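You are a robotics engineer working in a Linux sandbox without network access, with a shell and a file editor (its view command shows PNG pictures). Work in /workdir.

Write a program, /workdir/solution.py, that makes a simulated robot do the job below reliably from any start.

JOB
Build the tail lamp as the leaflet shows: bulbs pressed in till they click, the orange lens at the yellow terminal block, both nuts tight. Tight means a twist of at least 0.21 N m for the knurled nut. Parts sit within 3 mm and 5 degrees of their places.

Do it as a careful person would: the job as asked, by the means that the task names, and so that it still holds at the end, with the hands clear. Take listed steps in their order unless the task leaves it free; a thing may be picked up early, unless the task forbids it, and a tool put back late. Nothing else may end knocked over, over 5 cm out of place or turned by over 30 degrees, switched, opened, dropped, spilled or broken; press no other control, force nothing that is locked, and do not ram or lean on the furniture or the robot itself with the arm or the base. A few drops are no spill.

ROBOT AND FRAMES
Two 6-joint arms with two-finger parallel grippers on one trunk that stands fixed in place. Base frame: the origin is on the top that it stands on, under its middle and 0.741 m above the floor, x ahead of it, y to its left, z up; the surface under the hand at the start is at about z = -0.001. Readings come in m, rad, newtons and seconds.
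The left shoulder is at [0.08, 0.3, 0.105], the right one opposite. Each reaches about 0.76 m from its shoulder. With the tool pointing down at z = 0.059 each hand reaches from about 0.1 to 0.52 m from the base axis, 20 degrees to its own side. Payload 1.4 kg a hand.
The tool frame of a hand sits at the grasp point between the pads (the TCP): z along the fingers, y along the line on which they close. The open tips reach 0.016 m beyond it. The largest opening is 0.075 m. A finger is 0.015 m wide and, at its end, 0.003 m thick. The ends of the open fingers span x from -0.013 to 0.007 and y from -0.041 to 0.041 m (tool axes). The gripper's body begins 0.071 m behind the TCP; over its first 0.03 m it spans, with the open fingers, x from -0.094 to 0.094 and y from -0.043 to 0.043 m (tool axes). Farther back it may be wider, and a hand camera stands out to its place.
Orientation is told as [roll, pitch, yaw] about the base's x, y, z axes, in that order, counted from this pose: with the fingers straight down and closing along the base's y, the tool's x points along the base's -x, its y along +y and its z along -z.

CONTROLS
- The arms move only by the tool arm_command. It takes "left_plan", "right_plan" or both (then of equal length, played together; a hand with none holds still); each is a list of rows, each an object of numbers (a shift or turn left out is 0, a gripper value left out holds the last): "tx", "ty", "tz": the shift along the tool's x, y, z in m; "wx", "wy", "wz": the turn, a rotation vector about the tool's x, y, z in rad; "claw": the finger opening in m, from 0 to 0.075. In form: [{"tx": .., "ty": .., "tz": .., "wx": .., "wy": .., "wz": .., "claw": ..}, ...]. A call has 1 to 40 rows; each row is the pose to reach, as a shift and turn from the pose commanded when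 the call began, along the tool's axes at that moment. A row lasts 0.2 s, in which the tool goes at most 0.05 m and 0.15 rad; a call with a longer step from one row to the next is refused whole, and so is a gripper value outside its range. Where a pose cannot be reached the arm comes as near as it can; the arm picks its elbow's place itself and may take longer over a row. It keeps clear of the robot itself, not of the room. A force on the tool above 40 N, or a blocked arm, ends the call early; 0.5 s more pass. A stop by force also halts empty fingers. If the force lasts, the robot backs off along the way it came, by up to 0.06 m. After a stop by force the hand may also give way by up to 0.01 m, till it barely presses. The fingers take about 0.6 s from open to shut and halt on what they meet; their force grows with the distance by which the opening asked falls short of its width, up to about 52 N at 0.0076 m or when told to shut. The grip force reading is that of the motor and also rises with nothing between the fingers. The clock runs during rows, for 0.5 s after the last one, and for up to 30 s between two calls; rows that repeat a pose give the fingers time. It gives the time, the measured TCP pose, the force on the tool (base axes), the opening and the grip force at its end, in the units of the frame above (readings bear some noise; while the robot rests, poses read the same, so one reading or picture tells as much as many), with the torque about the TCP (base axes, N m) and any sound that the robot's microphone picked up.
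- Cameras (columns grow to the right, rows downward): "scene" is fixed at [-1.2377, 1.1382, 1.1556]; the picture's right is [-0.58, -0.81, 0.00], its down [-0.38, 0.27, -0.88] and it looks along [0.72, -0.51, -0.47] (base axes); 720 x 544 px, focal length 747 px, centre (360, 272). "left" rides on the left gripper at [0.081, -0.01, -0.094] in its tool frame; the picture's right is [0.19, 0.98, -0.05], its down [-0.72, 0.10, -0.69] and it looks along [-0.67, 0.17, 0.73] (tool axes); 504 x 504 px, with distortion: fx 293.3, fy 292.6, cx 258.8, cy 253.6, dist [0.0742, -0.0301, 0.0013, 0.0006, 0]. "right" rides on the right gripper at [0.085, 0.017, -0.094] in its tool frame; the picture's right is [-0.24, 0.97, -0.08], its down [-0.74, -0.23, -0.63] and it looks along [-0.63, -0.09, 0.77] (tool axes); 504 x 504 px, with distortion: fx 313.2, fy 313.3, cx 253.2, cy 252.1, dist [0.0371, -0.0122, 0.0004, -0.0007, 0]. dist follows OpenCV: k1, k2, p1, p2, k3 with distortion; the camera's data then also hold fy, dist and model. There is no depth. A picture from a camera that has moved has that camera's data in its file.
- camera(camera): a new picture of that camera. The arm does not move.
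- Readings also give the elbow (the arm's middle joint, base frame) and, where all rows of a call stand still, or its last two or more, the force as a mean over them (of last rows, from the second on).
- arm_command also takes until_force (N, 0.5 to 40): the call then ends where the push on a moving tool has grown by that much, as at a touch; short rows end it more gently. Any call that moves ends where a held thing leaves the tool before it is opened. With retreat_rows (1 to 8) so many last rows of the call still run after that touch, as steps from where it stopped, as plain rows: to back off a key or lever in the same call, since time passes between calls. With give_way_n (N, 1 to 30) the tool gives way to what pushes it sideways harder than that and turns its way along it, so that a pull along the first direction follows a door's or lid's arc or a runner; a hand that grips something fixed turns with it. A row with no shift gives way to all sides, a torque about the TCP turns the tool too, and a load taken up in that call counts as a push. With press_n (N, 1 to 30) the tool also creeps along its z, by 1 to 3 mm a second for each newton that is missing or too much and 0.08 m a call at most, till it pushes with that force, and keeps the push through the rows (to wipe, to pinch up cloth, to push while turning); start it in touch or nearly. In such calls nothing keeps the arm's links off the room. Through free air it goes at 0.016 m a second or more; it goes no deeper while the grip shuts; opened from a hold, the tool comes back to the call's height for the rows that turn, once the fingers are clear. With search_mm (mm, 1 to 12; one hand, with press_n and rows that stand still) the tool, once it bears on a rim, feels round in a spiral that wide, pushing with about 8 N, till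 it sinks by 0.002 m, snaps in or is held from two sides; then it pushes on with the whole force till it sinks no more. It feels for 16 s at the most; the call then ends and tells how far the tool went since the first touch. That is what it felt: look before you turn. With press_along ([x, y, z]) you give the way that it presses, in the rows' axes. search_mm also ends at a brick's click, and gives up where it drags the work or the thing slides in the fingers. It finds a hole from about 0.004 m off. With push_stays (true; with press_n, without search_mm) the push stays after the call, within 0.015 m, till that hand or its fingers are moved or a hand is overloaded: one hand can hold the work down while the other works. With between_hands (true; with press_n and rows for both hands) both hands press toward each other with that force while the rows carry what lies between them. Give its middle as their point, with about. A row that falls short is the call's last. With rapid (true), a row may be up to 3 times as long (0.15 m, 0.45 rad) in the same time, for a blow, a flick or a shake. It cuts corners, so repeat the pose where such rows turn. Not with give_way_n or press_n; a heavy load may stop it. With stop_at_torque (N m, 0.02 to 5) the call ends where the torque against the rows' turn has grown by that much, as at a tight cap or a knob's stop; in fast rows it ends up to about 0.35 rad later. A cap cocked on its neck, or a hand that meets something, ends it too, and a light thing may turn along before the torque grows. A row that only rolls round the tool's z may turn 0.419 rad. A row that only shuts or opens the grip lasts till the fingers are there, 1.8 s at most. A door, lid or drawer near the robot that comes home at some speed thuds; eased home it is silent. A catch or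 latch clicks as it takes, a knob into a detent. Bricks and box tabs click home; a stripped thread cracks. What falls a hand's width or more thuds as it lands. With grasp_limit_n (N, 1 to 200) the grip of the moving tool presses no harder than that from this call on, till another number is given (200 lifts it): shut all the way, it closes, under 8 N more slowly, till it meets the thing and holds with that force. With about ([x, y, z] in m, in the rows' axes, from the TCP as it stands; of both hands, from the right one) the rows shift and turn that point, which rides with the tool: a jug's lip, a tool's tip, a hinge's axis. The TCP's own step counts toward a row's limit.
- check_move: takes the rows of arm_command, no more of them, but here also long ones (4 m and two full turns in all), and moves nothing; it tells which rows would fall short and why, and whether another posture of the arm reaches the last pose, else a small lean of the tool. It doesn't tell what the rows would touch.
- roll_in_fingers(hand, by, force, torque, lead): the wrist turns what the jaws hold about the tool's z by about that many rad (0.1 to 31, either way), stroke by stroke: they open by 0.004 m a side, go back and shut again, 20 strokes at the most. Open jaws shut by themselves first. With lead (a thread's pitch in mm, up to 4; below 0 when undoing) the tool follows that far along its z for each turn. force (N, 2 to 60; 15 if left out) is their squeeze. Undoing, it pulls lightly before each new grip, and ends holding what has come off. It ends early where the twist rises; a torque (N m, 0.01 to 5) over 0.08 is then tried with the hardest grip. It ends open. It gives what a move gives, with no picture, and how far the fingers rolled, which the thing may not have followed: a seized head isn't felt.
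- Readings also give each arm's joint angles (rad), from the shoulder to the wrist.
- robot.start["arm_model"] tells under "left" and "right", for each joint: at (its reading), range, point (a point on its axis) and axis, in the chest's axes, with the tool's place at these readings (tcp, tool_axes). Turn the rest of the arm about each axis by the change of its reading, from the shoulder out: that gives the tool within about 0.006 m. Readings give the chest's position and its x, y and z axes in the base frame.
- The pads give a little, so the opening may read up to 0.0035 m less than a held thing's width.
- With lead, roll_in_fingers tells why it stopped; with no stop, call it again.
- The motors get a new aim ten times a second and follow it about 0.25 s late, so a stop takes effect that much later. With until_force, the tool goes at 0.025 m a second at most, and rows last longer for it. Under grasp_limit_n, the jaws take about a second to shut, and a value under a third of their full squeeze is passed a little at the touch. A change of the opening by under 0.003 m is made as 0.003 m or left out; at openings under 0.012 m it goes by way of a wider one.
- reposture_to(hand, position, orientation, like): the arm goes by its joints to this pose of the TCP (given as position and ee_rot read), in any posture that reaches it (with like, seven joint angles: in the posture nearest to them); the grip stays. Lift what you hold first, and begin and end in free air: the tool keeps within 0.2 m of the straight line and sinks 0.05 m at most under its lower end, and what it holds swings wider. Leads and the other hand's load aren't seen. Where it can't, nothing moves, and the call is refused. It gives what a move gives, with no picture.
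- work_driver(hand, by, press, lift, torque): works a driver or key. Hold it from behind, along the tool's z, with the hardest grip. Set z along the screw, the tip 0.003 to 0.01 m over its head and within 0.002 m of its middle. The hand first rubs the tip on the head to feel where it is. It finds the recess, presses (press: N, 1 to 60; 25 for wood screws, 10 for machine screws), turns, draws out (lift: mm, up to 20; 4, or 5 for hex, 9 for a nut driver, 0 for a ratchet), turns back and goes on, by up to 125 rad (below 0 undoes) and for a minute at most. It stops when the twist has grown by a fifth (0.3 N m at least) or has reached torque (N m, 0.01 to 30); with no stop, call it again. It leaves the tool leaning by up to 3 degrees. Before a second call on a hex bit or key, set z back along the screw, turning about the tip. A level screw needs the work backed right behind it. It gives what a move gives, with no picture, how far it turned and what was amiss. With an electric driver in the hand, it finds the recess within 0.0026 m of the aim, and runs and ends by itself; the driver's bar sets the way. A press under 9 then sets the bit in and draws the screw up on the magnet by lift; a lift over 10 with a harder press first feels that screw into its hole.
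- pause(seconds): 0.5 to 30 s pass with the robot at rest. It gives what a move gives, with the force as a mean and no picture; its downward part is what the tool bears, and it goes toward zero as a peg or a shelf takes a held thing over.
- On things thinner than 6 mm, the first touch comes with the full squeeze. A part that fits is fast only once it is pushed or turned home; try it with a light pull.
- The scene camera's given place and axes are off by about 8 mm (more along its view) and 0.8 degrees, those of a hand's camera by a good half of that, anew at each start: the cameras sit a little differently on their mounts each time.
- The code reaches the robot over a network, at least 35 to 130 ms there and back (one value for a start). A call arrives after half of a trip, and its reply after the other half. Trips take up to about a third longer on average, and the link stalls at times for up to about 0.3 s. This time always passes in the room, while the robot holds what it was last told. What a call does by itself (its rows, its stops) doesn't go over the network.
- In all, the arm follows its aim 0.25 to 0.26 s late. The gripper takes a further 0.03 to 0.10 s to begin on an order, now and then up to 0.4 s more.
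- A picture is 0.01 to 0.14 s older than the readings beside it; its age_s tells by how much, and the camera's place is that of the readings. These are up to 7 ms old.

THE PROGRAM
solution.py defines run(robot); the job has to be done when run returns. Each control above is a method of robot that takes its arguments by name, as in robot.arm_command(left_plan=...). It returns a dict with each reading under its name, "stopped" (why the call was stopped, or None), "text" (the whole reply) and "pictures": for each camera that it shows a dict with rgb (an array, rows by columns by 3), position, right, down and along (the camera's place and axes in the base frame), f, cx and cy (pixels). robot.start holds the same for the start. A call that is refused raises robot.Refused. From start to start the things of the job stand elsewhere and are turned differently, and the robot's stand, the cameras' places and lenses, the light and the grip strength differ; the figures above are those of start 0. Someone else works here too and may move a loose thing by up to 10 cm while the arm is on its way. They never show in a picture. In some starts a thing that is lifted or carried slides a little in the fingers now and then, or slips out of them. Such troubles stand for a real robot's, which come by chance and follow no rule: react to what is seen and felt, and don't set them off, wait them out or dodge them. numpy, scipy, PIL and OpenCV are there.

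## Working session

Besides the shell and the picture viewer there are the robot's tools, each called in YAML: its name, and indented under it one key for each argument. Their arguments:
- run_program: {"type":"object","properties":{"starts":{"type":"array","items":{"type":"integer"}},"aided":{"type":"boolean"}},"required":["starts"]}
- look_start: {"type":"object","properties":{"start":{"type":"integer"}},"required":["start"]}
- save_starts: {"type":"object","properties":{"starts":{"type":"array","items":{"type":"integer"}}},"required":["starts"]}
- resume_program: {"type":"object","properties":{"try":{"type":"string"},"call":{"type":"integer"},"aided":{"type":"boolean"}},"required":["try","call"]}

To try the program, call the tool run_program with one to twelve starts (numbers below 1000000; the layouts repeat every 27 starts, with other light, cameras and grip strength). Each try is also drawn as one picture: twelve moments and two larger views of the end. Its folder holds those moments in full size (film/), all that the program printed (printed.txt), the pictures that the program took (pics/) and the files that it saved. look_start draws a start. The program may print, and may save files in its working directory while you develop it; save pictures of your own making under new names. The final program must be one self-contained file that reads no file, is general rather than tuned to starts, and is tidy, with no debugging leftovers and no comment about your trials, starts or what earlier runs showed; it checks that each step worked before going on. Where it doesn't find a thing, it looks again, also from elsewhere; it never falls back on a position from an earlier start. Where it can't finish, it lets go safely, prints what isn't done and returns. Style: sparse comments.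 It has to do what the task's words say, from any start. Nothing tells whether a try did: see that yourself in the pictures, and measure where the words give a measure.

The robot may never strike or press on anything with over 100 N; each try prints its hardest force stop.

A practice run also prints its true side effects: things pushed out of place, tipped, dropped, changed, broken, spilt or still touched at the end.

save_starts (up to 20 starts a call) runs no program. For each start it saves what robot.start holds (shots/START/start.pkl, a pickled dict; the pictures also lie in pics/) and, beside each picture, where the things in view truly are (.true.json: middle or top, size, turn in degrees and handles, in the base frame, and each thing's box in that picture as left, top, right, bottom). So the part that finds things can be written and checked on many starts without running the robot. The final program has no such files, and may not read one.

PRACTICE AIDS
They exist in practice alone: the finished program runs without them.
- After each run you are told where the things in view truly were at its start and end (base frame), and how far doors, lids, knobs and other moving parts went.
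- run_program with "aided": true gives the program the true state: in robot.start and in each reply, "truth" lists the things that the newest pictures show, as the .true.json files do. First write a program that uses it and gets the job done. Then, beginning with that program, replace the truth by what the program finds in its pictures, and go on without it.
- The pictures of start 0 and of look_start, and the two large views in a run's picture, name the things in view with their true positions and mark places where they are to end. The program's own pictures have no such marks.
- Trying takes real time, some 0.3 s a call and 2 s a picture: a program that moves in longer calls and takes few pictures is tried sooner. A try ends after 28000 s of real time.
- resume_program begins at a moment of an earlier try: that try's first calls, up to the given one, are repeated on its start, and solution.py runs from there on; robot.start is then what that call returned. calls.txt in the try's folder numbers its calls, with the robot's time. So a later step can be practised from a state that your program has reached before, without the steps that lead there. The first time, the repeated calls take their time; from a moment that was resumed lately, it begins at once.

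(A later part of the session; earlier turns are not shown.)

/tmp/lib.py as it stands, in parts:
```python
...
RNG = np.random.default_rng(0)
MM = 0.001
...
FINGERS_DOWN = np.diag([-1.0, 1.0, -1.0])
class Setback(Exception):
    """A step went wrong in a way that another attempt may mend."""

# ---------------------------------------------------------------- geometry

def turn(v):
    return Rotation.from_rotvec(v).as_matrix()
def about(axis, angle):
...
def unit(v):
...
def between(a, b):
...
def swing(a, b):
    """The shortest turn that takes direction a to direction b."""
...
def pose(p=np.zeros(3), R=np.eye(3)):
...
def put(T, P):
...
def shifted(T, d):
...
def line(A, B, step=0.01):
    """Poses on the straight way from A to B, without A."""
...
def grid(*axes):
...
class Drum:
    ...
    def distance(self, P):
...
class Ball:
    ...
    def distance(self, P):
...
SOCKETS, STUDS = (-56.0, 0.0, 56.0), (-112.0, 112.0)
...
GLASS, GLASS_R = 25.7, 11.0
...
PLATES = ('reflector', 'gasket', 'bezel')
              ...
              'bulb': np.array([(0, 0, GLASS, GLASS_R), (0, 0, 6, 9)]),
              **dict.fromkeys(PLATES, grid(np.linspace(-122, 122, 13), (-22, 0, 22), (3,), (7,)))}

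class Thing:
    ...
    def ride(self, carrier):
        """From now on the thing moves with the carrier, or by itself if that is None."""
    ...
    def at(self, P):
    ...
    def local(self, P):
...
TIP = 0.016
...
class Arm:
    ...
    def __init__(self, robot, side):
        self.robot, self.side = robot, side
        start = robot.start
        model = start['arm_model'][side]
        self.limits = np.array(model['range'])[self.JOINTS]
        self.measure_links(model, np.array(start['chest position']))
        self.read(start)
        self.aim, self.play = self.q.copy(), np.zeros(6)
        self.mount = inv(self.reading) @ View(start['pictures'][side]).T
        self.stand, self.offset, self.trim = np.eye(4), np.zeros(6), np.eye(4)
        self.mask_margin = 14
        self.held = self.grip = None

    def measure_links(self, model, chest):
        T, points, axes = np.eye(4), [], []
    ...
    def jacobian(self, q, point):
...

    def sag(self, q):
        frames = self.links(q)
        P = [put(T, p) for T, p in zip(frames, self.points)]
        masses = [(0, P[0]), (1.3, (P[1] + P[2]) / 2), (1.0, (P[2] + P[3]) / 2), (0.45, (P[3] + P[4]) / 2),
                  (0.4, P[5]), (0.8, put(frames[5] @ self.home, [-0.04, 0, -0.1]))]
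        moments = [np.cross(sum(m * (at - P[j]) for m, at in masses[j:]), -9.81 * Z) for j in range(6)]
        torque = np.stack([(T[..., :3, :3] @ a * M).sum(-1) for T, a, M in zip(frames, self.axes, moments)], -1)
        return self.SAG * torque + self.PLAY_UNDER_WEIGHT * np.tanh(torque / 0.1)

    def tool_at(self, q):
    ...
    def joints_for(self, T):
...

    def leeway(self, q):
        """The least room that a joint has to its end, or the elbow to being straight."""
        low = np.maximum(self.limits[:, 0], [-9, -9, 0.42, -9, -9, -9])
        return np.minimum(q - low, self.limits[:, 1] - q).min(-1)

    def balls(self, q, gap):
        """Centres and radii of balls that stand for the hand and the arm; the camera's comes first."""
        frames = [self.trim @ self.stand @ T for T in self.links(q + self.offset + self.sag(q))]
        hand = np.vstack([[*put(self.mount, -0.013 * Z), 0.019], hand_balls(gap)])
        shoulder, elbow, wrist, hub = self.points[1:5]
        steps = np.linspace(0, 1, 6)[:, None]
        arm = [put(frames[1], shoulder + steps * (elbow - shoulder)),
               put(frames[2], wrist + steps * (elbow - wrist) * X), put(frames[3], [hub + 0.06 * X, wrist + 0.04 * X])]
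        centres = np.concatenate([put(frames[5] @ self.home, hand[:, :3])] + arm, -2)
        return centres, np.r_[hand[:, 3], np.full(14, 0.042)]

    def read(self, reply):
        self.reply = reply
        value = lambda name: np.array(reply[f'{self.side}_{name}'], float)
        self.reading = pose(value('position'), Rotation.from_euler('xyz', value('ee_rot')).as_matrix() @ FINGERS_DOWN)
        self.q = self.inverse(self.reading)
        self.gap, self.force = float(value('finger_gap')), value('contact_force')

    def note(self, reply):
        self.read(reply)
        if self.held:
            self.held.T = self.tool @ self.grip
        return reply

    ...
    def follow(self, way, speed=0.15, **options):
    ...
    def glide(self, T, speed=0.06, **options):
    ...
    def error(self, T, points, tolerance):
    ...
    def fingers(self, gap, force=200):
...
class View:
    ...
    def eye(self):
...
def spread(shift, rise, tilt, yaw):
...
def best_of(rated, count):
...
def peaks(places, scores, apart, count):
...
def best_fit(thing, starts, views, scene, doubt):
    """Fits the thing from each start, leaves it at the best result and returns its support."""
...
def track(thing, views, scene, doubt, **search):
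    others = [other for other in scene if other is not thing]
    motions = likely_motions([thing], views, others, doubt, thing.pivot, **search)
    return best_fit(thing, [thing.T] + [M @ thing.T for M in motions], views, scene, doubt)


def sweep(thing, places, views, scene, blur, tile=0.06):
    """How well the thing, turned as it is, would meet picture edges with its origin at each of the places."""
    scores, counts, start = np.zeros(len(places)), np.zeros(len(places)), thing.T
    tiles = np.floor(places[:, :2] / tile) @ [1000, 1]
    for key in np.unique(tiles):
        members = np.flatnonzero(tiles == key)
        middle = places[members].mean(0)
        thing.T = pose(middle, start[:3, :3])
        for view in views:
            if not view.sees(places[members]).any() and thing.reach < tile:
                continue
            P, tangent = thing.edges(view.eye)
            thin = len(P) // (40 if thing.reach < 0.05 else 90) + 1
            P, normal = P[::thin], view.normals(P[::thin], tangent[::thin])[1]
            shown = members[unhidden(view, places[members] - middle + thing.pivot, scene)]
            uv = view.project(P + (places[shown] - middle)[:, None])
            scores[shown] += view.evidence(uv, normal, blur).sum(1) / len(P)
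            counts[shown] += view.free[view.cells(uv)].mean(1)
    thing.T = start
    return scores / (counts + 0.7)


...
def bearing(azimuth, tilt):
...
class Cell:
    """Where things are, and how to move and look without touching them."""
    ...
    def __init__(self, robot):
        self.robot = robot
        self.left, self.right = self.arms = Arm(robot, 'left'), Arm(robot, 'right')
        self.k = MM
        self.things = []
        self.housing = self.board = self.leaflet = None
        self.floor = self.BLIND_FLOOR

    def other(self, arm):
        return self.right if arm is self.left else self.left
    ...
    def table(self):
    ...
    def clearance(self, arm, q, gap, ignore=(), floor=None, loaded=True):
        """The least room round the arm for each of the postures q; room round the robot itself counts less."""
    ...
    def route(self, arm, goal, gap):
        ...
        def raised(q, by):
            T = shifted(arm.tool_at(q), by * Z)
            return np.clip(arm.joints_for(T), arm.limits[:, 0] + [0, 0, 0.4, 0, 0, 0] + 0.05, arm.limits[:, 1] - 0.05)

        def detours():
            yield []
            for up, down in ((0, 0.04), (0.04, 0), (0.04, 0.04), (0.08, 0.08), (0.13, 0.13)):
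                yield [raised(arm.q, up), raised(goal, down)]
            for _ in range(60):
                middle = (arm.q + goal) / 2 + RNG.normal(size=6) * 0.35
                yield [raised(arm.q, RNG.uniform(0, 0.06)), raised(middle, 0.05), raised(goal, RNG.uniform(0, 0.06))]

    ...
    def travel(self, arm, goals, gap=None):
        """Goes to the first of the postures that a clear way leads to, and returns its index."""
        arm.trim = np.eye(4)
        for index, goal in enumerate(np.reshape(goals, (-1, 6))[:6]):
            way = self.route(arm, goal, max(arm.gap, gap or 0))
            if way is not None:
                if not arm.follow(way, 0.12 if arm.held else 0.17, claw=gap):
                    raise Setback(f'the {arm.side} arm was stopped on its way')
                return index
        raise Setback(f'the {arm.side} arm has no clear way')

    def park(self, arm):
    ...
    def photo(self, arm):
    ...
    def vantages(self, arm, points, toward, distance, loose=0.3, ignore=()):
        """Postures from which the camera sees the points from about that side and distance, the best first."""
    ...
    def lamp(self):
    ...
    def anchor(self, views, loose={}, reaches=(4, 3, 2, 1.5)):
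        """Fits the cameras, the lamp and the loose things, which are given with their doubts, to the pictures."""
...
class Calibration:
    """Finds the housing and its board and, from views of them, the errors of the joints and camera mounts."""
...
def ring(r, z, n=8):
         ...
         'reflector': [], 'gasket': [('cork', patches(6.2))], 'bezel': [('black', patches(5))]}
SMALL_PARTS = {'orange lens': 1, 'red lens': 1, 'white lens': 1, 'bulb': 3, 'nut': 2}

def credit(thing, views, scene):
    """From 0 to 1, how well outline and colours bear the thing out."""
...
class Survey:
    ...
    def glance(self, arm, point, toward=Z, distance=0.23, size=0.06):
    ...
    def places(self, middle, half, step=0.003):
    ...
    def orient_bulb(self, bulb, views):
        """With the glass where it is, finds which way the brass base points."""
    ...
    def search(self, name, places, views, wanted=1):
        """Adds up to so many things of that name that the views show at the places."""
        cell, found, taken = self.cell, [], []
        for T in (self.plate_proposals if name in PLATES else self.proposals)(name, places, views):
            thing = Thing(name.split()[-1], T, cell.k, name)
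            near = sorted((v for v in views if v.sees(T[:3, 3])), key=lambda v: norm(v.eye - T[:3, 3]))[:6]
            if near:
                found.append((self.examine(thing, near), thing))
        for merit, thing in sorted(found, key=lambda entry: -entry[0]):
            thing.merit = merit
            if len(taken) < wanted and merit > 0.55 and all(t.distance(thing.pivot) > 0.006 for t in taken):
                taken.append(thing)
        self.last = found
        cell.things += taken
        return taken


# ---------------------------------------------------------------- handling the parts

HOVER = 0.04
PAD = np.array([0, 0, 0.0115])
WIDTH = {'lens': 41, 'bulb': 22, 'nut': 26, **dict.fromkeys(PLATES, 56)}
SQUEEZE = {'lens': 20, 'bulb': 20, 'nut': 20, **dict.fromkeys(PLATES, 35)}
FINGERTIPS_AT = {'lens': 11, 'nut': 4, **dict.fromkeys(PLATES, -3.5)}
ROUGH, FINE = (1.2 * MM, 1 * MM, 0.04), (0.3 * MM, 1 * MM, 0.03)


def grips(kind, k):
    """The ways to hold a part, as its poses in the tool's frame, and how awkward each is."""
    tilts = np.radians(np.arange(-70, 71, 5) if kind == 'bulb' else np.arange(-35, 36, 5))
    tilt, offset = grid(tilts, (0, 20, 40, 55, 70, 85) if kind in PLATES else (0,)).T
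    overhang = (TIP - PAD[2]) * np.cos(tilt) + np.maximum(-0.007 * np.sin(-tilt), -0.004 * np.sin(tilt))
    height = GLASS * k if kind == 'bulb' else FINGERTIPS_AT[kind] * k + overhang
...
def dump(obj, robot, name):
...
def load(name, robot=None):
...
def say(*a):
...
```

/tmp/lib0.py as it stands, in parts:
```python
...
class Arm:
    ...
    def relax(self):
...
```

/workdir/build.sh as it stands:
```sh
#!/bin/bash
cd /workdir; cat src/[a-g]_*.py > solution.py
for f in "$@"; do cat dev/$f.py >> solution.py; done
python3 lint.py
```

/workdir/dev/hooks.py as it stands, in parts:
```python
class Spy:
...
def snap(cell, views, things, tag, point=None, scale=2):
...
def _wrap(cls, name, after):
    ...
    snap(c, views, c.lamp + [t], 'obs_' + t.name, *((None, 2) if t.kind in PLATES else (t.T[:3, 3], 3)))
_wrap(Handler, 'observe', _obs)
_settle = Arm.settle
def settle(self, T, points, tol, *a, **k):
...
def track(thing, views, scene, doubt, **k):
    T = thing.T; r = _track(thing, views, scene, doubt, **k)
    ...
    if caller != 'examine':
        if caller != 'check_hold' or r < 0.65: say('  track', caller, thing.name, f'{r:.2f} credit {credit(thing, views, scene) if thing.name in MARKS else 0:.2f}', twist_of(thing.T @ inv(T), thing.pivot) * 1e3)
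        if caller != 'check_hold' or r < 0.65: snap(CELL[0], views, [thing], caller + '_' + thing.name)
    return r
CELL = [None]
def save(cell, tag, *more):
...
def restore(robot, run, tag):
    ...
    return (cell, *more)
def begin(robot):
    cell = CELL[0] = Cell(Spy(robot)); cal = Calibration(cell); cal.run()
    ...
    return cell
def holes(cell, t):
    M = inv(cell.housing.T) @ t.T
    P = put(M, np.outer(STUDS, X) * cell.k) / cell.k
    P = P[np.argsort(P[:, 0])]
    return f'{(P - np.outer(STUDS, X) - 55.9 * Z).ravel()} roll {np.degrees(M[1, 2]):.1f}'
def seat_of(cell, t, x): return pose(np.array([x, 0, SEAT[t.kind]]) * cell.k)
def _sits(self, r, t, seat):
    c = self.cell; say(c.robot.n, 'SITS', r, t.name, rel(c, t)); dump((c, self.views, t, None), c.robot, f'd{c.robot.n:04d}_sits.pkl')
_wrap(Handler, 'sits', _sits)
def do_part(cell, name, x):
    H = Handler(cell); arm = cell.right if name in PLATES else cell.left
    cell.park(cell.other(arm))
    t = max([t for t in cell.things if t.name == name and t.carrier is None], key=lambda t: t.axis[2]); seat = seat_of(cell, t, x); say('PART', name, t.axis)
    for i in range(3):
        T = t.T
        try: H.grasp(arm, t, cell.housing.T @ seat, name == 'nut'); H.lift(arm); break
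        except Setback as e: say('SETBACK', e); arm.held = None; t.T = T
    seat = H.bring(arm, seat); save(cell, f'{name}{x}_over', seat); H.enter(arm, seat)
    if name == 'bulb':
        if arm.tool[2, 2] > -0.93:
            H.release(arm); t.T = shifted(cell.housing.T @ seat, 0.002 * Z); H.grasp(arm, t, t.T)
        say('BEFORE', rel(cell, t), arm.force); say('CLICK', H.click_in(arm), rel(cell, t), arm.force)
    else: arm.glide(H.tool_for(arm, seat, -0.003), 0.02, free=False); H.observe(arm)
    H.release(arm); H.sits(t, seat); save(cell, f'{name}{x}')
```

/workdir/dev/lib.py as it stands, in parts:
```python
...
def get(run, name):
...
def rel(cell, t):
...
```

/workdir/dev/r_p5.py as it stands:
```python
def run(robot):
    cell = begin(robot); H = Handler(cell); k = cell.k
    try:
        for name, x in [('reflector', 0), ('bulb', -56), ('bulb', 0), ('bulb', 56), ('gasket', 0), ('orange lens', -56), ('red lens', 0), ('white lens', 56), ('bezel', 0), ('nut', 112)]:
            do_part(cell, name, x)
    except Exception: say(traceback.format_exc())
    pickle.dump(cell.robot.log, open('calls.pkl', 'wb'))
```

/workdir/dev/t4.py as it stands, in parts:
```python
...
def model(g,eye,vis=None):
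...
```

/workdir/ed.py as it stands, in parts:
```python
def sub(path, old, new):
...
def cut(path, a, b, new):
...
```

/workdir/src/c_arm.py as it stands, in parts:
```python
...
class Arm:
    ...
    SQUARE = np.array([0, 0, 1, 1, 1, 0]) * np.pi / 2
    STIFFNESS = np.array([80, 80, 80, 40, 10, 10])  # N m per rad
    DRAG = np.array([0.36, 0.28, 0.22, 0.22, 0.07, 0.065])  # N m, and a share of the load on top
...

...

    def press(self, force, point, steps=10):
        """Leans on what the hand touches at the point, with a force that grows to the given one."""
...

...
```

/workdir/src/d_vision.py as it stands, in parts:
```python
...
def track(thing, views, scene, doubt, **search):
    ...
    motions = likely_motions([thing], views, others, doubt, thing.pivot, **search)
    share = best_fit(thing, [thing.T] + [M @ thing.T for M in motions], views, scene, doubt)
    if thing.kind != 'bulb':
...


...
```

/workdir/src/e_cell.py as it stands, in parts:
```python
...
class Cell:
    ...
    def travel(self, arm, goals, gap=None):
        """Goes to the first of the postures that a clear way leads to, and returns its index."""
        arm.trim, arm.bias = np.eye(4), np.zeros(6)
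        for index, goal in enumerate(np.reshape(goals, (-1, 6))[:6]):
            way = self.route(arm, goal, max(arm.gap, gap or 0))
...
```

View /workdir/v/m.jpg

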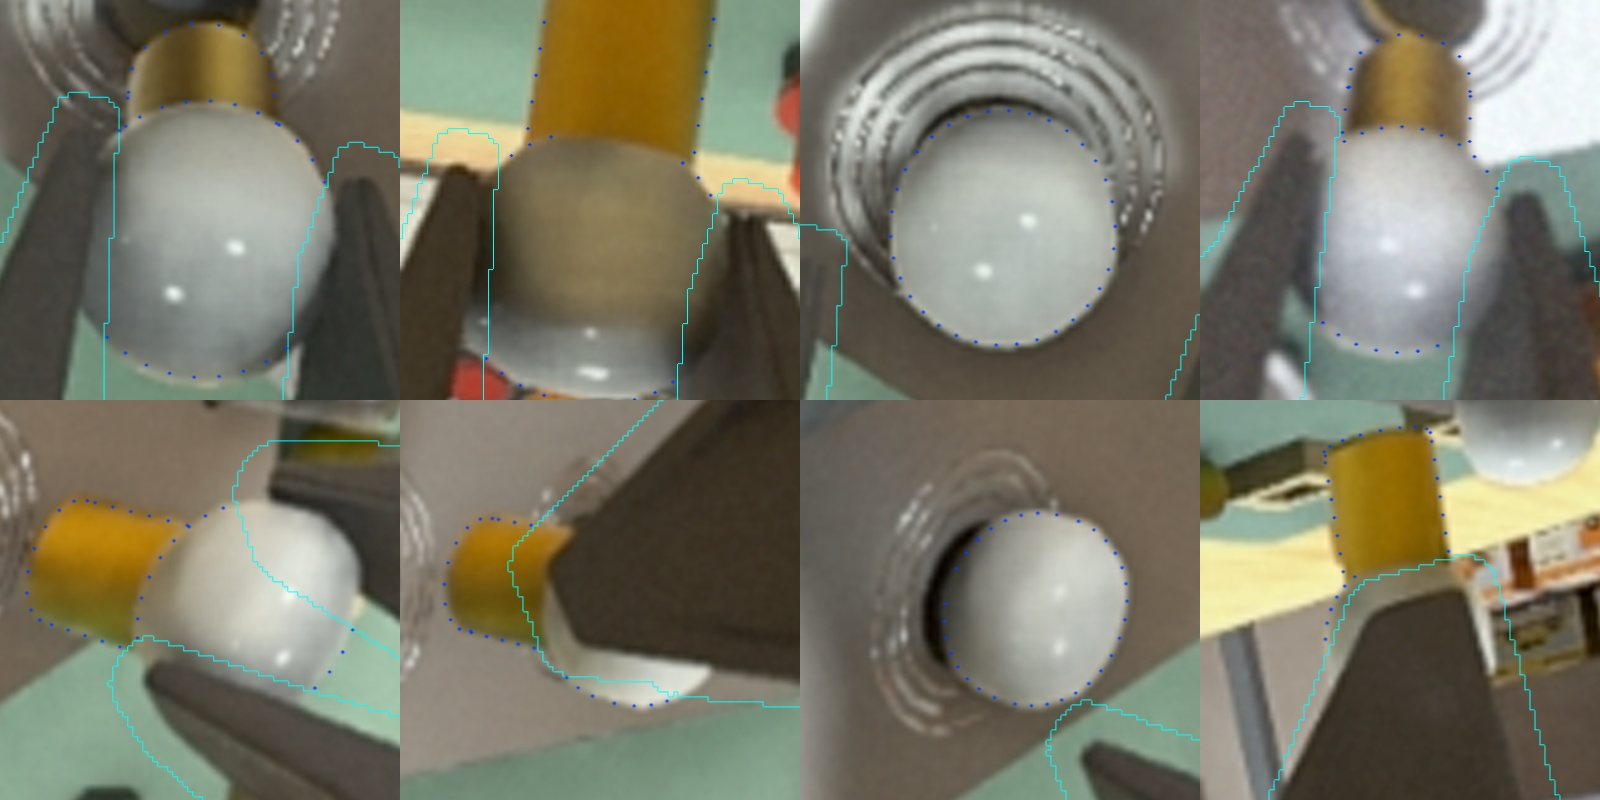

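```bash
cd /workdir
git mv 2>/dev/null; mv src/g_job.py src/g_hands.py; sed -i 's/\[a-g\]/[a-h]/' build.sh
cat > src/g_hands.py <<'EOF'
# ---------------------------------------------------------------- handling the parts

HOVER = 0.04
PAD = np.array([0, 0, 0.0115])
ROUGH = (1.2 * MM, 1.2 * MM, 0.04)
WIDTH = {'lens': 41, 'bulb': 22, 'nut': 26, **dict.fromkeys(PLATES, 56)}
SQUEEZE = {'lens': 25, 'bulb': 35, 'nut': 30, **dict.fromkeys(PLATES, 35)}
FINGERTIPS_AT = {'lens': 11, 'nut': 6, **dict.fromkeys(PLATES, -3.5)}


def feet(kind):
    return np.outer(STUDS, X) if kind in PLATES else ring(WIDTH[kind] / 2.5, 0, 4)


def grips(thing, most):
    """The ways to hold a part leaning by up to so many degrees, as its poses in the tool's frame, and their costs."""
    kind, k = thing.kind, thing.k
    tilt, offset = grid(np.radians(np.arange(-most, most + 1, 5)), (0, 20, 40, 55, 70, 85) if kind in PLATES else (0,)).T
    overhang = (TIP - PAD[2]) * np.cos(tilt) + np.maximum(0.007 * np.sin(tilt), -0.004 * np.sin(tilt))
    height = GLASS * k if kind == 'bulb' else FINGERTIPS_AT[kind] * k + overhang
    held_at = np.outer(offset * k, -X) + np.outer(height, Z)
    return pose(PAD, about(Y, tilt) @ FINGERS_DOWN) @ pose(-held_at), (tilt / 0.5) ** 2 + (offset / 60) ** 2


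class Hands:
    def __init__(self, cell):
        self.cell = cell

    def postures(self, arm, thing, T, ways, lift=HOVER):
        """For each way to hold a part that is at T: the cost of its best turn about its own axis, that pose,
        and the room beside the fingers."""
        cell, gap, flat = self.cell, WIDTH[thing.kind] * thing.k + 0.006, thing.kind in PLATES
        if not flat:
            T = pose(T[:3, 3], swing(Z, T[:3, 2]) @ about(Z, np.arctan2(T[1, 2], T[0, 2])))
        poses = T @ pose(R=about(Z, np.arange(0, 6.28, np.pi if flat else np.pi / 12)))
        tools = shifted(poses @ inv(ways)[:, None], 0.006 * flat * Z).reshape(-1, 4, 4)
        q, above = arm.joints_for(tools), arm.joints_for(shifted(tools, lift * Z))
        leeway = np.minimum(arm.leeway(q), arm.leeway(above))
        cost, room, ok = np.full(len(q), np.inf), np.zeros(len(q)), np.flatnonzero(leeway > 0.04)
        for posture in (q, above):
            ok = ok[cell.clearance(arm, posture[ok], gap, [thing], cell.table, False) > 0] if len(ok) else ok
        if len(ok):
            beneath = [cell.board] + [part for part in cell.lamp if part.reach > 0.1]
            room[ok] = cell.clearance(arm, q[ok], gap, [thing] + beneath, -1, False)
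            cost[ok] = (5 * np.exp(-room / 0.004) + 4 * np.exp(-leeway / 0.15) + 0.1 * q[:, 5] ** 2
                        + (between(tools[:, :3, 2], -Z) / 0.5) ** 2 + (tools[:, 2, 1] / 0.2) ** 2)[ok]
        cost, room = cost.reshape(len(ways), -1), room.reshape(len(ways), -1)
        best = cost.argmin(1)
        return cost.min(1), poses[best], room[np.arange(len(ways)), best]

    def plan(self, arm, thing, T, goal=None, lift=HOVER):
        """The best grip on a part at T that also serves at the goal: cost, the part's pose, the grip, the opening."""
        most = {'bulb': 100, 'nut': 35 if goal is None else 0}.get(thing.kind, 35)
        ways, awkward = grips(thing, most)
        cost, poses, room = self.postures(arm, thing, T, ways)
        cost += 0.1 * awkward if goal is None else awkward + self.postures(arm, thing, goal, ways, lift)[0]
        best = cost.argmin()
        gap = WIDTH[thing.kind] * thing.k + np.clip(room[best] + 0.003, 0.005, 0.016)
        return cost[best], poses[best], ways[best], min(gap, 0.075)

    def grasp(self, arm, thing, plan):
        cell, flat = self.cell, thing.kind in PLATES
        _, thing.T, grip, gap = plan
        cell.travel(arm, arm.joints_for(shifted(thing.T @ inv(grip), HOVER * Z)), gap)
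        view = cell.photo(arm)
        track(thing, [view], cell.things, spread(0.0025, 0.001 + 0.002 * flat, 0.02, 0.03), draws=400, count=1)
        if credit(thing, [view], cell.things) < 0.45:
            raise Lost(thing, 'is no longer where it was seen')
        tool = thing.T @ inv(grip)
        arm.glide(shifted(tool, 0.02 * Z))
        arm.settle(shifted(tool, 0.02 * Z), [PAD], (1.5 * MM, 4 * MM, 0.05), 4)
        arm.glide(shifted(tool, 0.001 * Z), 0.03)
        arm.settle(tool, [PAD], ROUGH, 5)
        if arm.error(tool, [PAD], (0.003, 0.0035 + 0.003 * flat, 0.1)) > 1:
            raise Lost(thing, 'could not be reached as it lies')
        arm.fingers(0, SQUEEZE[thing.kind])
        if abs(arm.gap + 0.001 - WIDTH[thing.kind] * thing.k) > 0.004:
            raise Lost(thing, 'was missed by the fingers')
        arm.held, arm.grip, arm.clicked = thing, inv(arm.tool) @ thing.T, False
        arm.grip[1, 3] -= put(arm.grip @ inv(grip), PAD)[1]

    def lift(self, arm):
        arm.glide(shifted(arm.tool, HOVER * Z), 0.04)
        self.check_hold(arm, self.cell.photo(arm))

    def holds(self, arm):
        return arm.held is not None and arm.gap > WIDTH[arm.held.kind] * arm.held.k - 0.008

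    def hold_doubt(self, arm):
        lean = 0.06 if arm.held.kind == 'bulb' else 0.02
        A = np.kron(np.eye(2), arm.tool[:3, :3])
        A[:3, 3:] = np.cross(arm.tool[:3, :3].T, arm.held.pivot - put(arm.tool, PAD)).T
        return A @ np.diag([0.0012, 0.0004, 0.0012, lean, 0.06, lean]) ** 2 @ A.T

    def check_hold(self, arm, view):
        """Finds how the part sits in the hand from the hand's own picture."""
        thing, scene, tool = arm.held, self.cell.things, view.T @ inv(arm.mount)
        start = shifted(thing.T, -put(inv(tool), thing.pivot)[1] * tool[:3, 1])
        for widen in (1, 9) if self.holds(arm) else ():
            thing.T = start
            if track(thing, [view], scene, widen * self.hold_doubt(arm), draws=200 * widen, count=2) > 0.55:
                arm.grip = inv(tool) @ thing.T
                return
        raise Setback(f'the {thing.name} has slipped')

    def observe(self, arm):
        """Finds the lamp, the hand and what it holds from both cameras."""
        cell, thing = self.cell, arm.held
        views = [cell.photo(arm), cell.photo(cell.other(arm))]
        self.check_hold(arm, views[0])
        thing.ride(views[0])
        cell.anchor(views)
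        if thing.kind == 'bulb':
            axes = unit(np.vstack([ring(0.2 * i, 1, 6 * i) for i in (1, 2, 3)])) @ thing.T[:3, :3].T
            starts = [thing.T] + orient_bulb(thing, axes, views, cell.things)
            best_fit(thing, starts, views, cell.things, 2 * self.hold_doubt(arm))
        cell.anchor(views, {thing: self.hold_doubt(arm)})
        thing.ride(None)
        arm.trim = views[0].T @ inv(arm.tool @ arm.mount) @ arm.trim
        arm.grip = inv(arm.tool) @ thing.T
        return views

    def release(self, arm):
        thing = arm.held
        arm.relax()
        arm.held = None
        arm.fingers(WIDTH[thing.kind] * thing.k + 0.01)
        arm.rise(0.03)

    def resting_places(self, thing):
        """Poses in which the part could be laid down."""
        cell = self.cell
        if thing.kind in PLATES:
            return [cell.racks[thing.kind]]
        spots = cell.board.at(grid(np.arange(-170, 171, 20), np.arange(-90, 91, 20), (0,)))
        room = np.min([t.distance(spots + 0.01 * Z) for t in cell.things if t not in (thing, cell.board)], 0)
        handy = np.minimum(room, 0.06) - 0.15 * np.abs(norm(spots - cell.left.base, axis=1) - 0.3)
        attitudes = [np.eye(4)]
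        if thing.kind == 'bulb':
            lying = swing(Z, ring(1, 0.18))
            attitudes += list(pose(GLASS_R * thing.k * Z, lying) @ pose(-GLASS * thing.k * Z))
        return [shifted(T, spots[i]) for i in peaks(spots, handy, 0.06, 4) if room[i] > 0.03 for T in attitudes]

    def set_down(self, arm, goal=None):
        """Lays the held part down, best where the left hand can take it on to the goal."""
        cell, thing, options = self.cell, arm.held, []
        for T in self.resting_places(thing):
            cost, poses, _ = self.postures(arm, thing, shifted(T, 0.002 * Z), arm.grip[None])
            if np.isfinite(cost[0]):
                onward = 0 if goal is None or arm is cell.right else self.plan(arm, thing, T, goal)[0]
                options.append((-cost[0] - min(onward, 100), shifted(poses[0] @ inv(arm.grip), -0.003 * Z)))
        if not options:
            raise Setback(f'there is no place to lay the {thing.name} down')
        tools = np.array(best_of(options, 6))
        chosen = cell.travel(arm, arm.joints_for(shifted(tools, HOVER * Z)))
        arm.glide(tools[chosen], 0.03, free=False)
        self.release(arm)


EOF
cat > src/h_job.py <<'EOF'
# ---------------------------------------------------------------- fitting one part

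# Heights of a part's underside above the housing's foot, in mm: seated, on the rim of its entry, and safely past that.
SEAT = {'reflector': 25, 'bulb': 14, 'gasket': 29, 'lens': 28.5, 'bezel': 38, 'nut': 43}
RIM = {'reflector': 56, 'bulb': 25, 'gasket': 56, 'lens': 35, 'bezel': 59, 'nut': 56}
ENTERED = {'reflector': 53, 'bulb': 19.5, 'gasket': 53, 'lens': 32, 'bezel': 53, 'nut': 57}
ABOVE = {**dict.fromkeys(PLATES, 80), 'bulb': 50, 'lens': 66, 'nut': 70}
OVERTRAVEL = {'lens': 0.01, 'bulb': 0.01, 'nut': 0.008, **dict.fromkeys(PLATES, 0.016)}


class Fitting:
    """One step of the leaflet: a part of that name goes into its seat, x mm along the housing."""

    def __init__(self, cell, name, x):
        self.cell, self.hands, self.survey = cell, Hands(cell), Survey(cell)
        self.name, self.kind, self.x = name, name.split()[-1], x
        self.arm = self.thing = None

    def seat(self, thing=None, height=None):
        """The seat in the housing's frame, or a pose at that height over it, turned as near as may be to the thing."""
        R = np.eye(3) if thing is None else (inv(self.cell.housing.T) @ thing.T)[:3, :3]
        R = about(Z, np.pi * (R[0, 0] < 0)) if self.kind in PLATES else swing(R[:, 2], Z) @ R
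        return pose(np.array([self.x, 0, height or SEAT[self.kind]]) * self.cell.k, R)

    @property
    def goal(self):
        return self.cell.housing.T @ self.seat()

    @property
    def lift(self):
        return (ABOVE[self.kind] - SEAT[self.kind] - 6) * self.cell.k

    def place_of(self, thing):
        """How far the part is off the seat's axis, and how high its underside is at its lowest and highest, in mm."""
        P = self.cell.housing.local(thing.at(feet(self.kind)))
        off = P - put(self.seat(thing), feet(self.kind) * thing.k) / thing.k
        return norm(off[:, :2], axis=1).max(), P[:, 2].min(), P[:, 2].max()

    def has_entered(self, thing):
        off, _, high = self.place_of(thing)
        return off < 6 and high < ENTERED[self.kind]

    def attempt(self):
        self.take()
        if not self.has_entered(self.thing):
            self.hands.lift(self.arm)
            self.bring()
            self.enter()
        {'bulb': self.click_in, 'nut': self.screw_on}.get(self.kind, self.lay_in)()
        self.verify()

    def take(self):
        cell, hands = self.cell, self.hands
        loose = [thing for thing in cell.things if thing.name == self.name and thing.seat is None]
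        loose = [thing for thing in loose if self.has_entered(thing)] or loose or self.survey.hunt(self.name)
        arms = cell.arms[::-1] if self.kind in PLATES else cell.arms
        for goal, arm in itertools.product((self.goal, None), arms):
            cell.park(cell.other(arm))
            plans = {thing: hands.plan(arm, thing, thing.T, goal, self.lift) for thing in loose}
            thing = min(plans, key=lambda thing: plans[thing][0])
            if np.isfinite(plans[thing][0]):
                self.arm, self.thing = arm, thing
                hands.grasp(arm, thing, plans[thing])
                if goal is not None:
                    return
                hands.lift(arm)
                raise Setback(f'the {self.name} has to be laid down and gripped anew')
        raise Lost(loose[0], 'cannot be gripped as it lies')

    def bring(self):
        """Carries the part over its seat, and the other hand's camera to where it sees both."""
        cell, arm, other = self.cell, self.arm, self.cell.other(self.arm)
        cost, poses, _ = self.hands.postures(arm, self.thing, shifted(self.goal, 0.003 * Z), arm.grip[None], self.lift)
        if np.isinf(cost[0]):
            raise Setback(f'the {self.name} cannot be set in as it is held')
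        cell.travel(arm, arm.joints_for(shifted(poses[0] @ inv(arm.grip), (self.lift + 0.003) * Z)))
        points = put(shifted(self.goal, 0.6 * self.lift * Z), np.vstack([feet(self.kind), ring(35, 0, 4)]) * cell.k)
        azimuth = np.arctan2(*(other.base - points.mean(0))[1::-1])
        cell.travel(other, cell.vantages(other, points, bearing(azimuth, 0.9), 0.18, ignore=cell.things), 0.075)

    def move_to(self, height, beyond=0.0):
        """Moves the part to that height on the seat's axis; if the aim lies beyond it, it may bear on something."""
        T = shifted(self.cell.housing.T @ self.seat(self.thing, height) @ inv(self.arm.grip), -beyond * Z)
        self.arm.glide(T, 0.02 if beyond else 0.03, free=not beyond)

    def enter(self):
        """Lowers the part into its entry; where it lands on the rim, lifts it and aims anew."""
        arm, rim = self.arm, RIM[self.kind]
        for _ in range(12):
            self.hands.observe(arm)
            off, low, _ = self.place_of(self.thing)
            if off > 25:
                self.bring()
            elif off > 4 and low < rim + 2:
                arm.rise(0.02)
            elif off > 4:
                self.move_to(max(low, rim + 12))
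            else:
                self.move_to(rim + 5)
                self.move_to(rim, OVERTRAVEL[self.kind])
                if self.kind == 'bulb':
                    arm.press(-6 * Z, self.thing.pivot, 3)
                else:
                    self.hands.observe(arm)
                if self.has_entered(self.thing):
                    return
                self.move_to(rim + 14)
        raise Setback(f'the {self.name} does not go in')

    def lay_in(self):
        self.move_to(SEAT[self.kind], 0.003)
        self.hands.release(self.arm)

    def click_in(self):
        arm, bulb, hands = self.arm, self.thing, self.hands
        if between(arm.tool[:3, 2], -Z) > 0.4:
            hands.release(arm)
            bulb.T = self.cell.housing.T @ self.seat(bulb, SEAT['bulb'] + 3)
            self.take()
        for force in (8, 13, 18, 23, 27, 31, 34):
            if not self.arm.clicked:
                self.arm.press(-force * Z, bulb.pivot, 3)
        hands.release(self.arm)

    def screw_on(self):
        raise NotImplementedError

    def verify(self):
        """Checks with both cameras that the part is in its seat; from then on it counts as part of the lamp."""
        cell, thing = self.cell, self.thing
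        views = [cell.photo(arm) for arm in cell.arms]
        thing.seat = self.seat(thing)
        thing.ride(cell.housing)
        cell.anchor(views)
        doubt = spread(0.001, 0.002, 0.02, 0.005)
        share = track(thing, views, cell.things, doubt, draws=400, count=2)
        off, low, high = self.place_of(thing)
        if share < 0.45 or off > 2.5 or max(high - SEAT[self.kind], SEAT[self.kind] - low) > 1.8:
            thing.ride(None).seat = None
            raise Lost(thing, 'does not sit in its place')


EOF
cat > /tmp/e.py <<'EOF'
import sys; sys.path.insert(0,'/workdir')
from ed import *
sub('a','''

# ---------------------------------------------------------------- geometry''','''

class Lost(Setback):
    """A part is not where, or not as, it was thought to be."""

    def __init__(self, thing, how):
        super().__init__(f'the {thing.name} {how}')
        self.thing = thing


# ---------------------------------------------------------------- geometry''')
cut('d','''    share = best_fit(thing, [thing.T] + [M @ thing.T for M in motions]''','''def sweep''','''    return best_fit(thing, [thing.T] + [M @ thing.T for M in motions], views, scene, doubt)


''')
sub('b','''              **dict.fromkeys(PLATES, grid(np.linspace(-122, 122, 13), (-22, 0, 22), (3,), (7,)))}''',
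'''              **dict.fromkeys(PLATES, np.array([(x, y, 3, 7 + abs(x) / 20) for x in range(-120, 121, 20)
                                                for y in (-22, 0, 22)]))}
WEIGHT = {'reflector': 1.6, 'bezel': 0.7, 'gasket': 0.2}  # N''')
sub('c','''        self.held = self.grip = None
''','''        self.held = self.grip = None
        self.clicked = False
''')
sub('c','''        self.read(reply)
        if self.held:''','''        self.read(reply)
        self.clicked |= any(sound in str(reply.get('heard')) for sound in ('snap', 'click'))
        if self.held:''')
sub('c','''        self.reply = reply
''','')
sub('c','''    def sag(self, q):''','''    def burden(self, q):
        """How far the joints' aims have to lead to bear what is held."""
        if self.held is None:
            return np.zeros(6)
        J = self.jacobian(q + self.offset, (self.tool_at(q) @ self.grip)[:3, 3])
        return J[2] * WEIGHT.get(self.held.kind, 0) / self.STIFFNESS

    def sag(self, q):''')
sub('c','''    def press(self''','''    def rise(self, by):
        self.follow(self.feasible(self.joints_for(line(self.tool, shifted(self.tool, by * Z)))), 0.04)

    def press(self''')
cut('c','''    def leeway(self, q):''','''    def balls''','''    def leeway(self, q):
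        """The least room that a joint has to its end."""
        return np.minimum(q - self.limits[:, 0], self.limits[:, 1] - q).min(-1)

    def feasible(self, q, margin=0.02):
        return np.clip(q, self.limits[:, 0] + margin, self.limits[:, 1] - margin)

''')
sub('c','''        self.limits = np.array(model['range'])[self.JOINTS]
''','''        self.limits = np.array(model['range'])[self.JOINTS]
        self.limits[2, 0] = self.ELBOW_NEARLY_STRAIGHT
''')
sub('c','''    STIFFNESS =''','''    ELBOW_NEARLY_STRAIGHT = 0.42
    STIFFNESS =''')
sub('e','''            T = shifted(arm.tool_at(q), by * Z)
            return np.clip(arm.joints_for(T), arm.limits[:, 0] + [0, 0, 0.4, 0, 0, 0] + 0.05, arm.limits[:, 1] - 0.05)
''','''            return arm.feasible(arm.joints_for(shifted(arm.tool_at(q), by * Z)), 0.03)
''')
sub('e','''            for up, down in ((0, 0.04), (0.04, 0), (0.04, 0.04), (0.08, 0.08), (0.13, 0.13)):''',
'''            for up, down in ((0.02, 0), (0, 0.02), (0.04, 0), (0, 0.04), (0.04, 0.02), (0.05, 0.05), (0.08, 0.08),
                             (0.13, 0.13)):''')
sub('e','''        arm.trim, arm.bias = np.eye(4), np.zeros(6)
''','''        arm.trim = np.eye(4)
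''')
sub('e','''            if way is not None:
''','''            if way is not None:
                arm.bias = arm.burden(goal)
''')
sub('e','''        self.floor = self.BLIND_FLOOR
''','''        self.floor = self.BLIND_FLOOR
        self.racks, self.last_seen = {}, {}
''')
cut('f','''        for merit, thing in sorted(found''',None,'''        for merit, thing in sorted(found, key=lambda entry: -entry[0]):
            if len(taken) < wanted and merit > 0.55 and all(t.distance(thing.pivot) > 0.006 for t in taken):
                taken.append(thing)
                cell.racks.setdefault(name, thing.T)
        cell.things += taken
        return taken

    def hunt(self, name):
        """Looks for a missing part, first where it was seen last, then all over the table."""
        cell = self.cell
        last = cell.last_seen.get(name, cell.board.T)[:3, 3]
        spots = cell.board.at(grid((-280, -120, 40, 200, 360, 520), (-70, 90), (0,)))
        for spot in [np.r_[last[:2], spots[0, 2]], *sorted(spots, key=lambda spot: norm(spot - last))]:
            arm = cell.left if spot[1] > -0.03 else cell.right
            cell.park(cell.other(arm))
            azimuth = np.arctan2(*(arm.base - spot)[1::-1]) + RNG.uniform(-0.5, 0.5)
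            views = [self.glance(arm, spot, bearing(azimuth + side, 0.4), 0.25) for side in (-1, 1)]
            found = self.search(name, self.places(spot, (0.16, 0.16)), views)
            if found:
                return found
        raise Setback(f'the {name} was not found')


''')
EOF
python3 /tmp/e.py
cat >> src/h_job.py <<'EOF'
# ---------------------------------------------------------------- the job

class Job:
    ATTEMPTS = 8

    def __init__(self, robot):
        self.cell = Cell(robot)
        self.hands = Hands(self.cell)
        self.steps = ([('reflector', 0)] + [('bulb', x) for x in SOCKETS] + [('gasket', 0)]
                      + list(zip(LENSES, SOCKETS)) + [('bezel', 0)] + [('nut', x) for x in STUDS])

    def prepare(self):
        calibration = Calibration(self.cell)
        calibration.run()
        Survey(self.cell).run([view for view, *_ in calibration.sightings])

    def work(self):
        while self.steps:
            fitting = Fitting(self.cell, *self.steps[0])
            self.persist(fitting.attempt, fitting)
            del self.steps[0]

    def persist(self, action, fitting=None):
        for _ in range(self.ATTEMPTS):
            try:
                return action()
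            except Setback as setback:
                print(f'Setback: {setback}.')
                self.recover(setback, fitting and fitting.goal)
        raise Setback('too many attempts failed')

    def recover(self, setback, goal=None):
        """Gets both hands empty and up in free air, and forgets where the parts in doubt are."""
        cell = self.cell
        doubtful = {arm.held for arm in cell.arms} | {getattr(setback, 'thing', None)}
        for arm in cell.arms:
            if self.hands.holds(arm):
                arm.relax()
                arm.rise(0.04)
                cell.park(cell.other(arm))
                self.hands.set_down(arm, goal)
            elif arm.tool[2, 3] < cell.floor + 0.05:
                arm.relax()
                arm.fingers(arm.gap + 0.008)
                arm.rise(0.04)
            arm.held = None
        for thing in doubtful - {None}:
            cell.last_seen[thing.name] = thing.T
            cell.things.remove(thing)


def run(robot):
    job = Job(robot)
    job.prepare()
    job.work()
EOF
python3 - <<'EOF'
import sys; sys.path.insert(0,'/workdir')
from ed import *
sub('f','''SMALL_PARTS = {'orange lens': 1, 'red lens': 1, 'white lens': 1, 'bulb': 3, 'nut': 2}''','''LENSES = ('orange lens', 'red lens', 'white lens')
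SMALL_PARTS = {**dict.fromkeys(LENSES, 1), 'bulb': 3, 'nut': 2}''')
H='/workdir/dev/hooks.py'
sub(H,"_wrap(Handler, 'observe', _obs)","_wrap(Hands, 'observe', _obs)")
cut(H,'def begin(robot):',None,'''def holes(cell, t):
    M = inv(cell.housing.T) @ t.T
    P = put(M, np.outer(STUDS, X) * cell.k) / cell.k
    P = P[np.argsort(P[:, 0])]
    return f'{(P - np.outer(STUDS, X) - 55.9 * Z).ravel()} roll {np.degrees(M[1, 2]):.1f}'
def _before(cls, name, before):
    f = getattr(cls, name)
    def g(self, *a, **k):
        before(self, *a, **k); return f(self, *a, **k)
    setattr(cls, name, g)
JOB = [None]
def _att(self):
    say(self.cell.robot.n, 'STEP', self.name, self.x, f'cpu {time.process_time():.0f}'); save(self.cell, f'{self.cell.robot.n}', JOB[0].steps)
_before(Fitting, 'attempt', _att)
_before(Fitting, 'enter', lambda s: save(s.cell, f'{s.cell.robot.n}', JOB[0].steps))
_before(Fitting, 'screw_on', lambda s: save(s.cell, f'{s.cell.robot.n}', JOB[0].steps))
_before(Job, 'recover', lambda s, e, *a: say(s.cell.robot.n, 'SETBACK', e))
_before(Hands, 'grasp', lambda s, arm, t, plan: say(s.cell.robot.n, 'GRASP', arm.side, t.name, t.pivot * 1e3, t.axis, f'cost {plan[0]:.1f} tilt', np.degrees(plan[2][0, 2]).round(), 'gap', round(plan[3] * 1e3)))
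_examine = Survey.examine
SEEN = []
def examine(self, thing, views):
    r = _examine(self, thing, views); SEEN.append((r, thing)); return r
Survey.examine = examine
def _search(self, r, name, places, views, wanted=1):
    c = self.cell; say(c.robot.n, 'SEARCH', name, [t.pivot * 1e3 for t in r], np.array(sorted([m for m, _ in SEEN])[::-1][:wanted + 2]), f'cpu {time.process_time():.0f}'); SEEN.clear()
    if sys._getframe(2).f_code.co_name == 'hunt':
        snap(c, views, r + c.lamp, 'hunt_' + name); dump((c, views, name, places[::7], r), c.robot, f'd{c.robot.n:04d}_hunt.pkl')
_wrap(Survey, 'search', _search)
def begin(robot):
    job = JOB[0] = Job(Spy(robot)); CELL[0] = job.cell; job.prepare(); save(job.cell, 'survey', job.steps)
    return job
def resume(robot, run, tag):
    cell, steps = restore(robot, run, tag)
    job = JOB[0] = Job.__new__(Job); job.cell, job.hands, job.steps = cell, Hands(cell), steps
    return job
''')
sub(H,"""        if caller != 'check_hold' or r < 0.65: snap(CELL[0], views, [thing], caller + '_' + thing.name)""","""        if caller != 'check_hold' or r < 0.65: snap(CELL[0], views, [thing], caller + '_' + thing.name)
        if caller == 'verify': say(CELL[0].robot.n, 'VERIFY', thing.name, f'{r:.2f}', rel(CELL[0], thing))
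        if caller != 'check_hold' or r < 0.6: dump((CELL[0], views, thing, T), CELL[0].robot, f'd{CELL[0].robot.n:04d}_{caller}.pkl')""")
open('/workdir/dev/r_p5.py','w').write('''def run(robot):
    try: begin(robot).work()
    except Exception: say(traceback.format_exc())
    pickle.dump(CELL[0].robot.log, open('calls.pkl', 'wb'))
''')
EOF
./build.sh dbg hooks r_p5
```

```text
(no output)
```

run_program:
  starts: [1,20,26]

```text
start 1: the program ran to its end; ended at 577 s after 443 calls; force stops 0; side effects: tl nut0 is still touched; picture: runs/027_start1/film.png
truly, at the start (base frame, m): lamp housing middle [0.233, 0.138, 0.031], turned -88.0 degrees; reflector plate middle [0.252, -0.292, 0.014], turned -88.0 degrees; cork gasket middle [0.325, -0.292, 0.015], turned 91.0 degrees; lamp bezel middle [0.403, -0.288, 0.013], turned 92.0 degrees; orange lens middle [0.349, 0.03, 0.016], turned -134.0 degrees; red lens middle [0.361, 0.23, 0.016], turned -75.0 degrees; white lens middle [0.324, 0.12, 0.016], turned -130.0 degrees; push-in bulb middle [0.247, 0.33, 0.021], turned -164.0 degrees; push-in bulb middle [0.305, 0.332, 0.021], turned -61.0 degrees; push-in bulb middle [0.407, 0.308, 0.012], turned 116.0 degrees; knurled nut middle [0.323, 0.371, 0.01], turned 153.0 degrees; knurled nut middle [0.383, 0.404, 0.01], turned -7.0 degrees; plate board middle [0.323, -0.29, 0.003], turned -88.0 degrees; lamp board middle [0.309, 0.215, 0.002], turned -88.0 degrees; tail lamp leaflet middle [0.602, -0.009, 0.126], turned -89.0 degrees
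truly, at the end (base frame, m): lamp housing middle [0.233, 0.138, 0.031], turned -88.0 degrees; reflector plate middle [0.242, 0.138, 0.029], turned 91.0 degrees; cork gasket middle [0.241, 0.139, 0.035], turned -88.0 degrees; lamp bezel middle [0.241, 0.138, 0.042], turned -88.0 degrees; orange lens middle [0.24, 0.199, 0.046], turned -111.0 degrees; red lens middle [0.24, 0.138, 0.046], turned -139.0 degrees; white lens middle [0.244, 0.079, 0.046], turned -171.0 degrees; knurled nut middle [0.238, 0.258, 0.061], turned 28.0 degrees; knurled nut middle [0.383, 0.404, 0.01], turned -7.0 degrees; lamp board middle [0.309, 0.215, 0.002], turned -88.0 degrees; tail lamp leaflet middle [0.602, -0.009, 0.126], turned -89.0 degrees; plate board middle [0.323, -0.29, 0.003], turned -88.0 degrees

start 20: the program ran to its end; ended at 564 s after 437 calls; force stops 0; side effects: tl nut0 is still touched; picture: runs/027_start20/film.png
truly, at the start (base frame, m): lamp housing middle [0.242, 0.134, 0.037], turned -96.0 degrees; reflector plate middle [0.199, -0.296, 0.019], turned -96.0 degrees; cork gasket middle [0.281, -0.304, 0.02], turned 84.0 degrees; lamp bezel middle [0.363, -0.312, 0.018], turned 84.0 degrees; orange lens middle [0.342, -0.002, 0.022], turned 134.0 degrees; red lens middle [0.387, 0.115, 0.022], turned -165.0 degrees; white lens middle [0.379, 0.242, 0.022], turned -64.0 degrees; push-in bulb middle [0.256, 0.332, 0.027], turned -29.0 degrees; push-in bulb middle [0.313, 0.315, 0.027], turned 104.0 degrees; push-in bulb middle [0.437, 0.342, 0.018], turned -97.0 degrees; knurled nut middle [0.293, 0.356, 0.016], turned -95.0 degrees; knurled nut middle [0.356, 0.38, 0.016], turned 112.0 degrees; lamp board middle [0.325,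 0.199, 0.008], turned -96.0 degrees; plate board middle [0.276, -0.303, 0.008], turned -96.0 degrees; tail lamp leaflet middle [0.596, 0.011, 0.132], turned -93.0 degrees
truly, at the end (base frame, m): lamp housing middle [0.242, 0.134, 0.037], turned -96.0 degrees; cork gasket middle [0.249, 0.133, 0.04], turned 84.0 degrees; lamp bezel middle [0.25, 0.132, 0.048], turned 85.0 degrees; orange lens middle [0.255, 0.191, 0.052], turned 144.0 degrees; red lens middle [0.25, 0.133, 0.052], turned 158.0 degrees; white lens middle [0.244, 0.075, 0.052], turned -114.0 degrees; knurled nut middle [0.262, 0.25, 0.066], turned -118.0 degrees; knurled nut middle [0.356, 0.38, 0.016], turned 112.0 degrees; lamp board middle [0.325, 0.199, 0.008], turned -96.0 degrees; tail lamp leaflet middle [0.596, 0.011, 0.132], turned -93.0 degrees
Setback: the right arm has no clear way.

start 26: the program ran to its end; ended at 1406 s after 1024 calls; force stops 0; side effects: tl plates was pushed out of place; picture: runs/027_start26/film.png
truly, at the start (base frame, m): lamp housing middle [0.272, 0.146, 0.027], turned -93.0 degrees; reflector plate middle [0.237, -0.29, 0.012], turned -93.0 degrees; cork gasket middle [0.325, -0.293, 0.013], turned 90.0 degrees; lamp bezel middle [0.407, -0.3, 0.012], turned 87.0 degrees; orange lens middle [0.375, 0.154, 0.014], turned -170.0 degrees; red lens middle [0.458, 0.22, 0.014], turned 37.0 degrees; white lens middle [0.359, 0.067, 0.014], turned -75.0 degrees; push-in bulb middle [0.295, 0.343, 0.018], turned -124.0 degrees; push-in bulb middle [0.331, 0.32, 0.018], turned -71.0 degrees; push-in bulb middle [0.411, 0.271, 0.01], turned 90.0 degrees; knurled nut middle [0.333, 0.375, 0.008], turned -42.0 degrees; knurled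 nut middle [0.432, 0.386, 0.008], turned 51.0 degrees; plate board middle [0.317, -0.295, 0.002], turned -93.0 degrees; lamp board middle [0.347, 0.21, 0.001], turned -93.0 degrees; tail lamp leaflet middle [0.623, -0.039, 0.125], turned -92.0 degrees
truly, at the end (base frame, m): lamp housing middle [0.19, 0.216, 0.024], turned -159.0 degrees; reflector plate middle [0.193, 0.21, 0.023], turned -159.0 degrees; cork gasket middle [0.193, 0.21, 0.028], turned 21.0 degrees; lamp bezel middle [0.307, 0.07, 0.042], turned 110.0 degrees; orange lens middle [0.213, 0.289, 0.01], turned 116.0 degrees; white lens middle [0.141, 0.189, 0.036], turned -179.0 degrees; push-in bulb middle [0.244, 0.229, 0.029], turned -169.0 degrees; knurled nut middle [0.334, 0.376, 0.008], turned -42.0 degrees; lamp board middle [0.347, 0.21, 0.001], turned -93.0 degrees; plate board middle [0.221, 0.04, 0.031], turned -70.0 degrees; tail lamp leaflet middle [0.623, -0.039, 0.125], turned -92.0 degrees
Setback: the bulb has slipped.
Setback: the orange lens was missed by the fingers.
Setback: the right arm was stopped on its way.
Setback: the right arm was stopped on its way.
Setback: the bezel was not found.
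Setback: the bezel has slipped.
Setback: the bezel was not found.
Setback: the bezel was not found.
Setback: the bezel was not found.
Setback: the bezel was not found.
```

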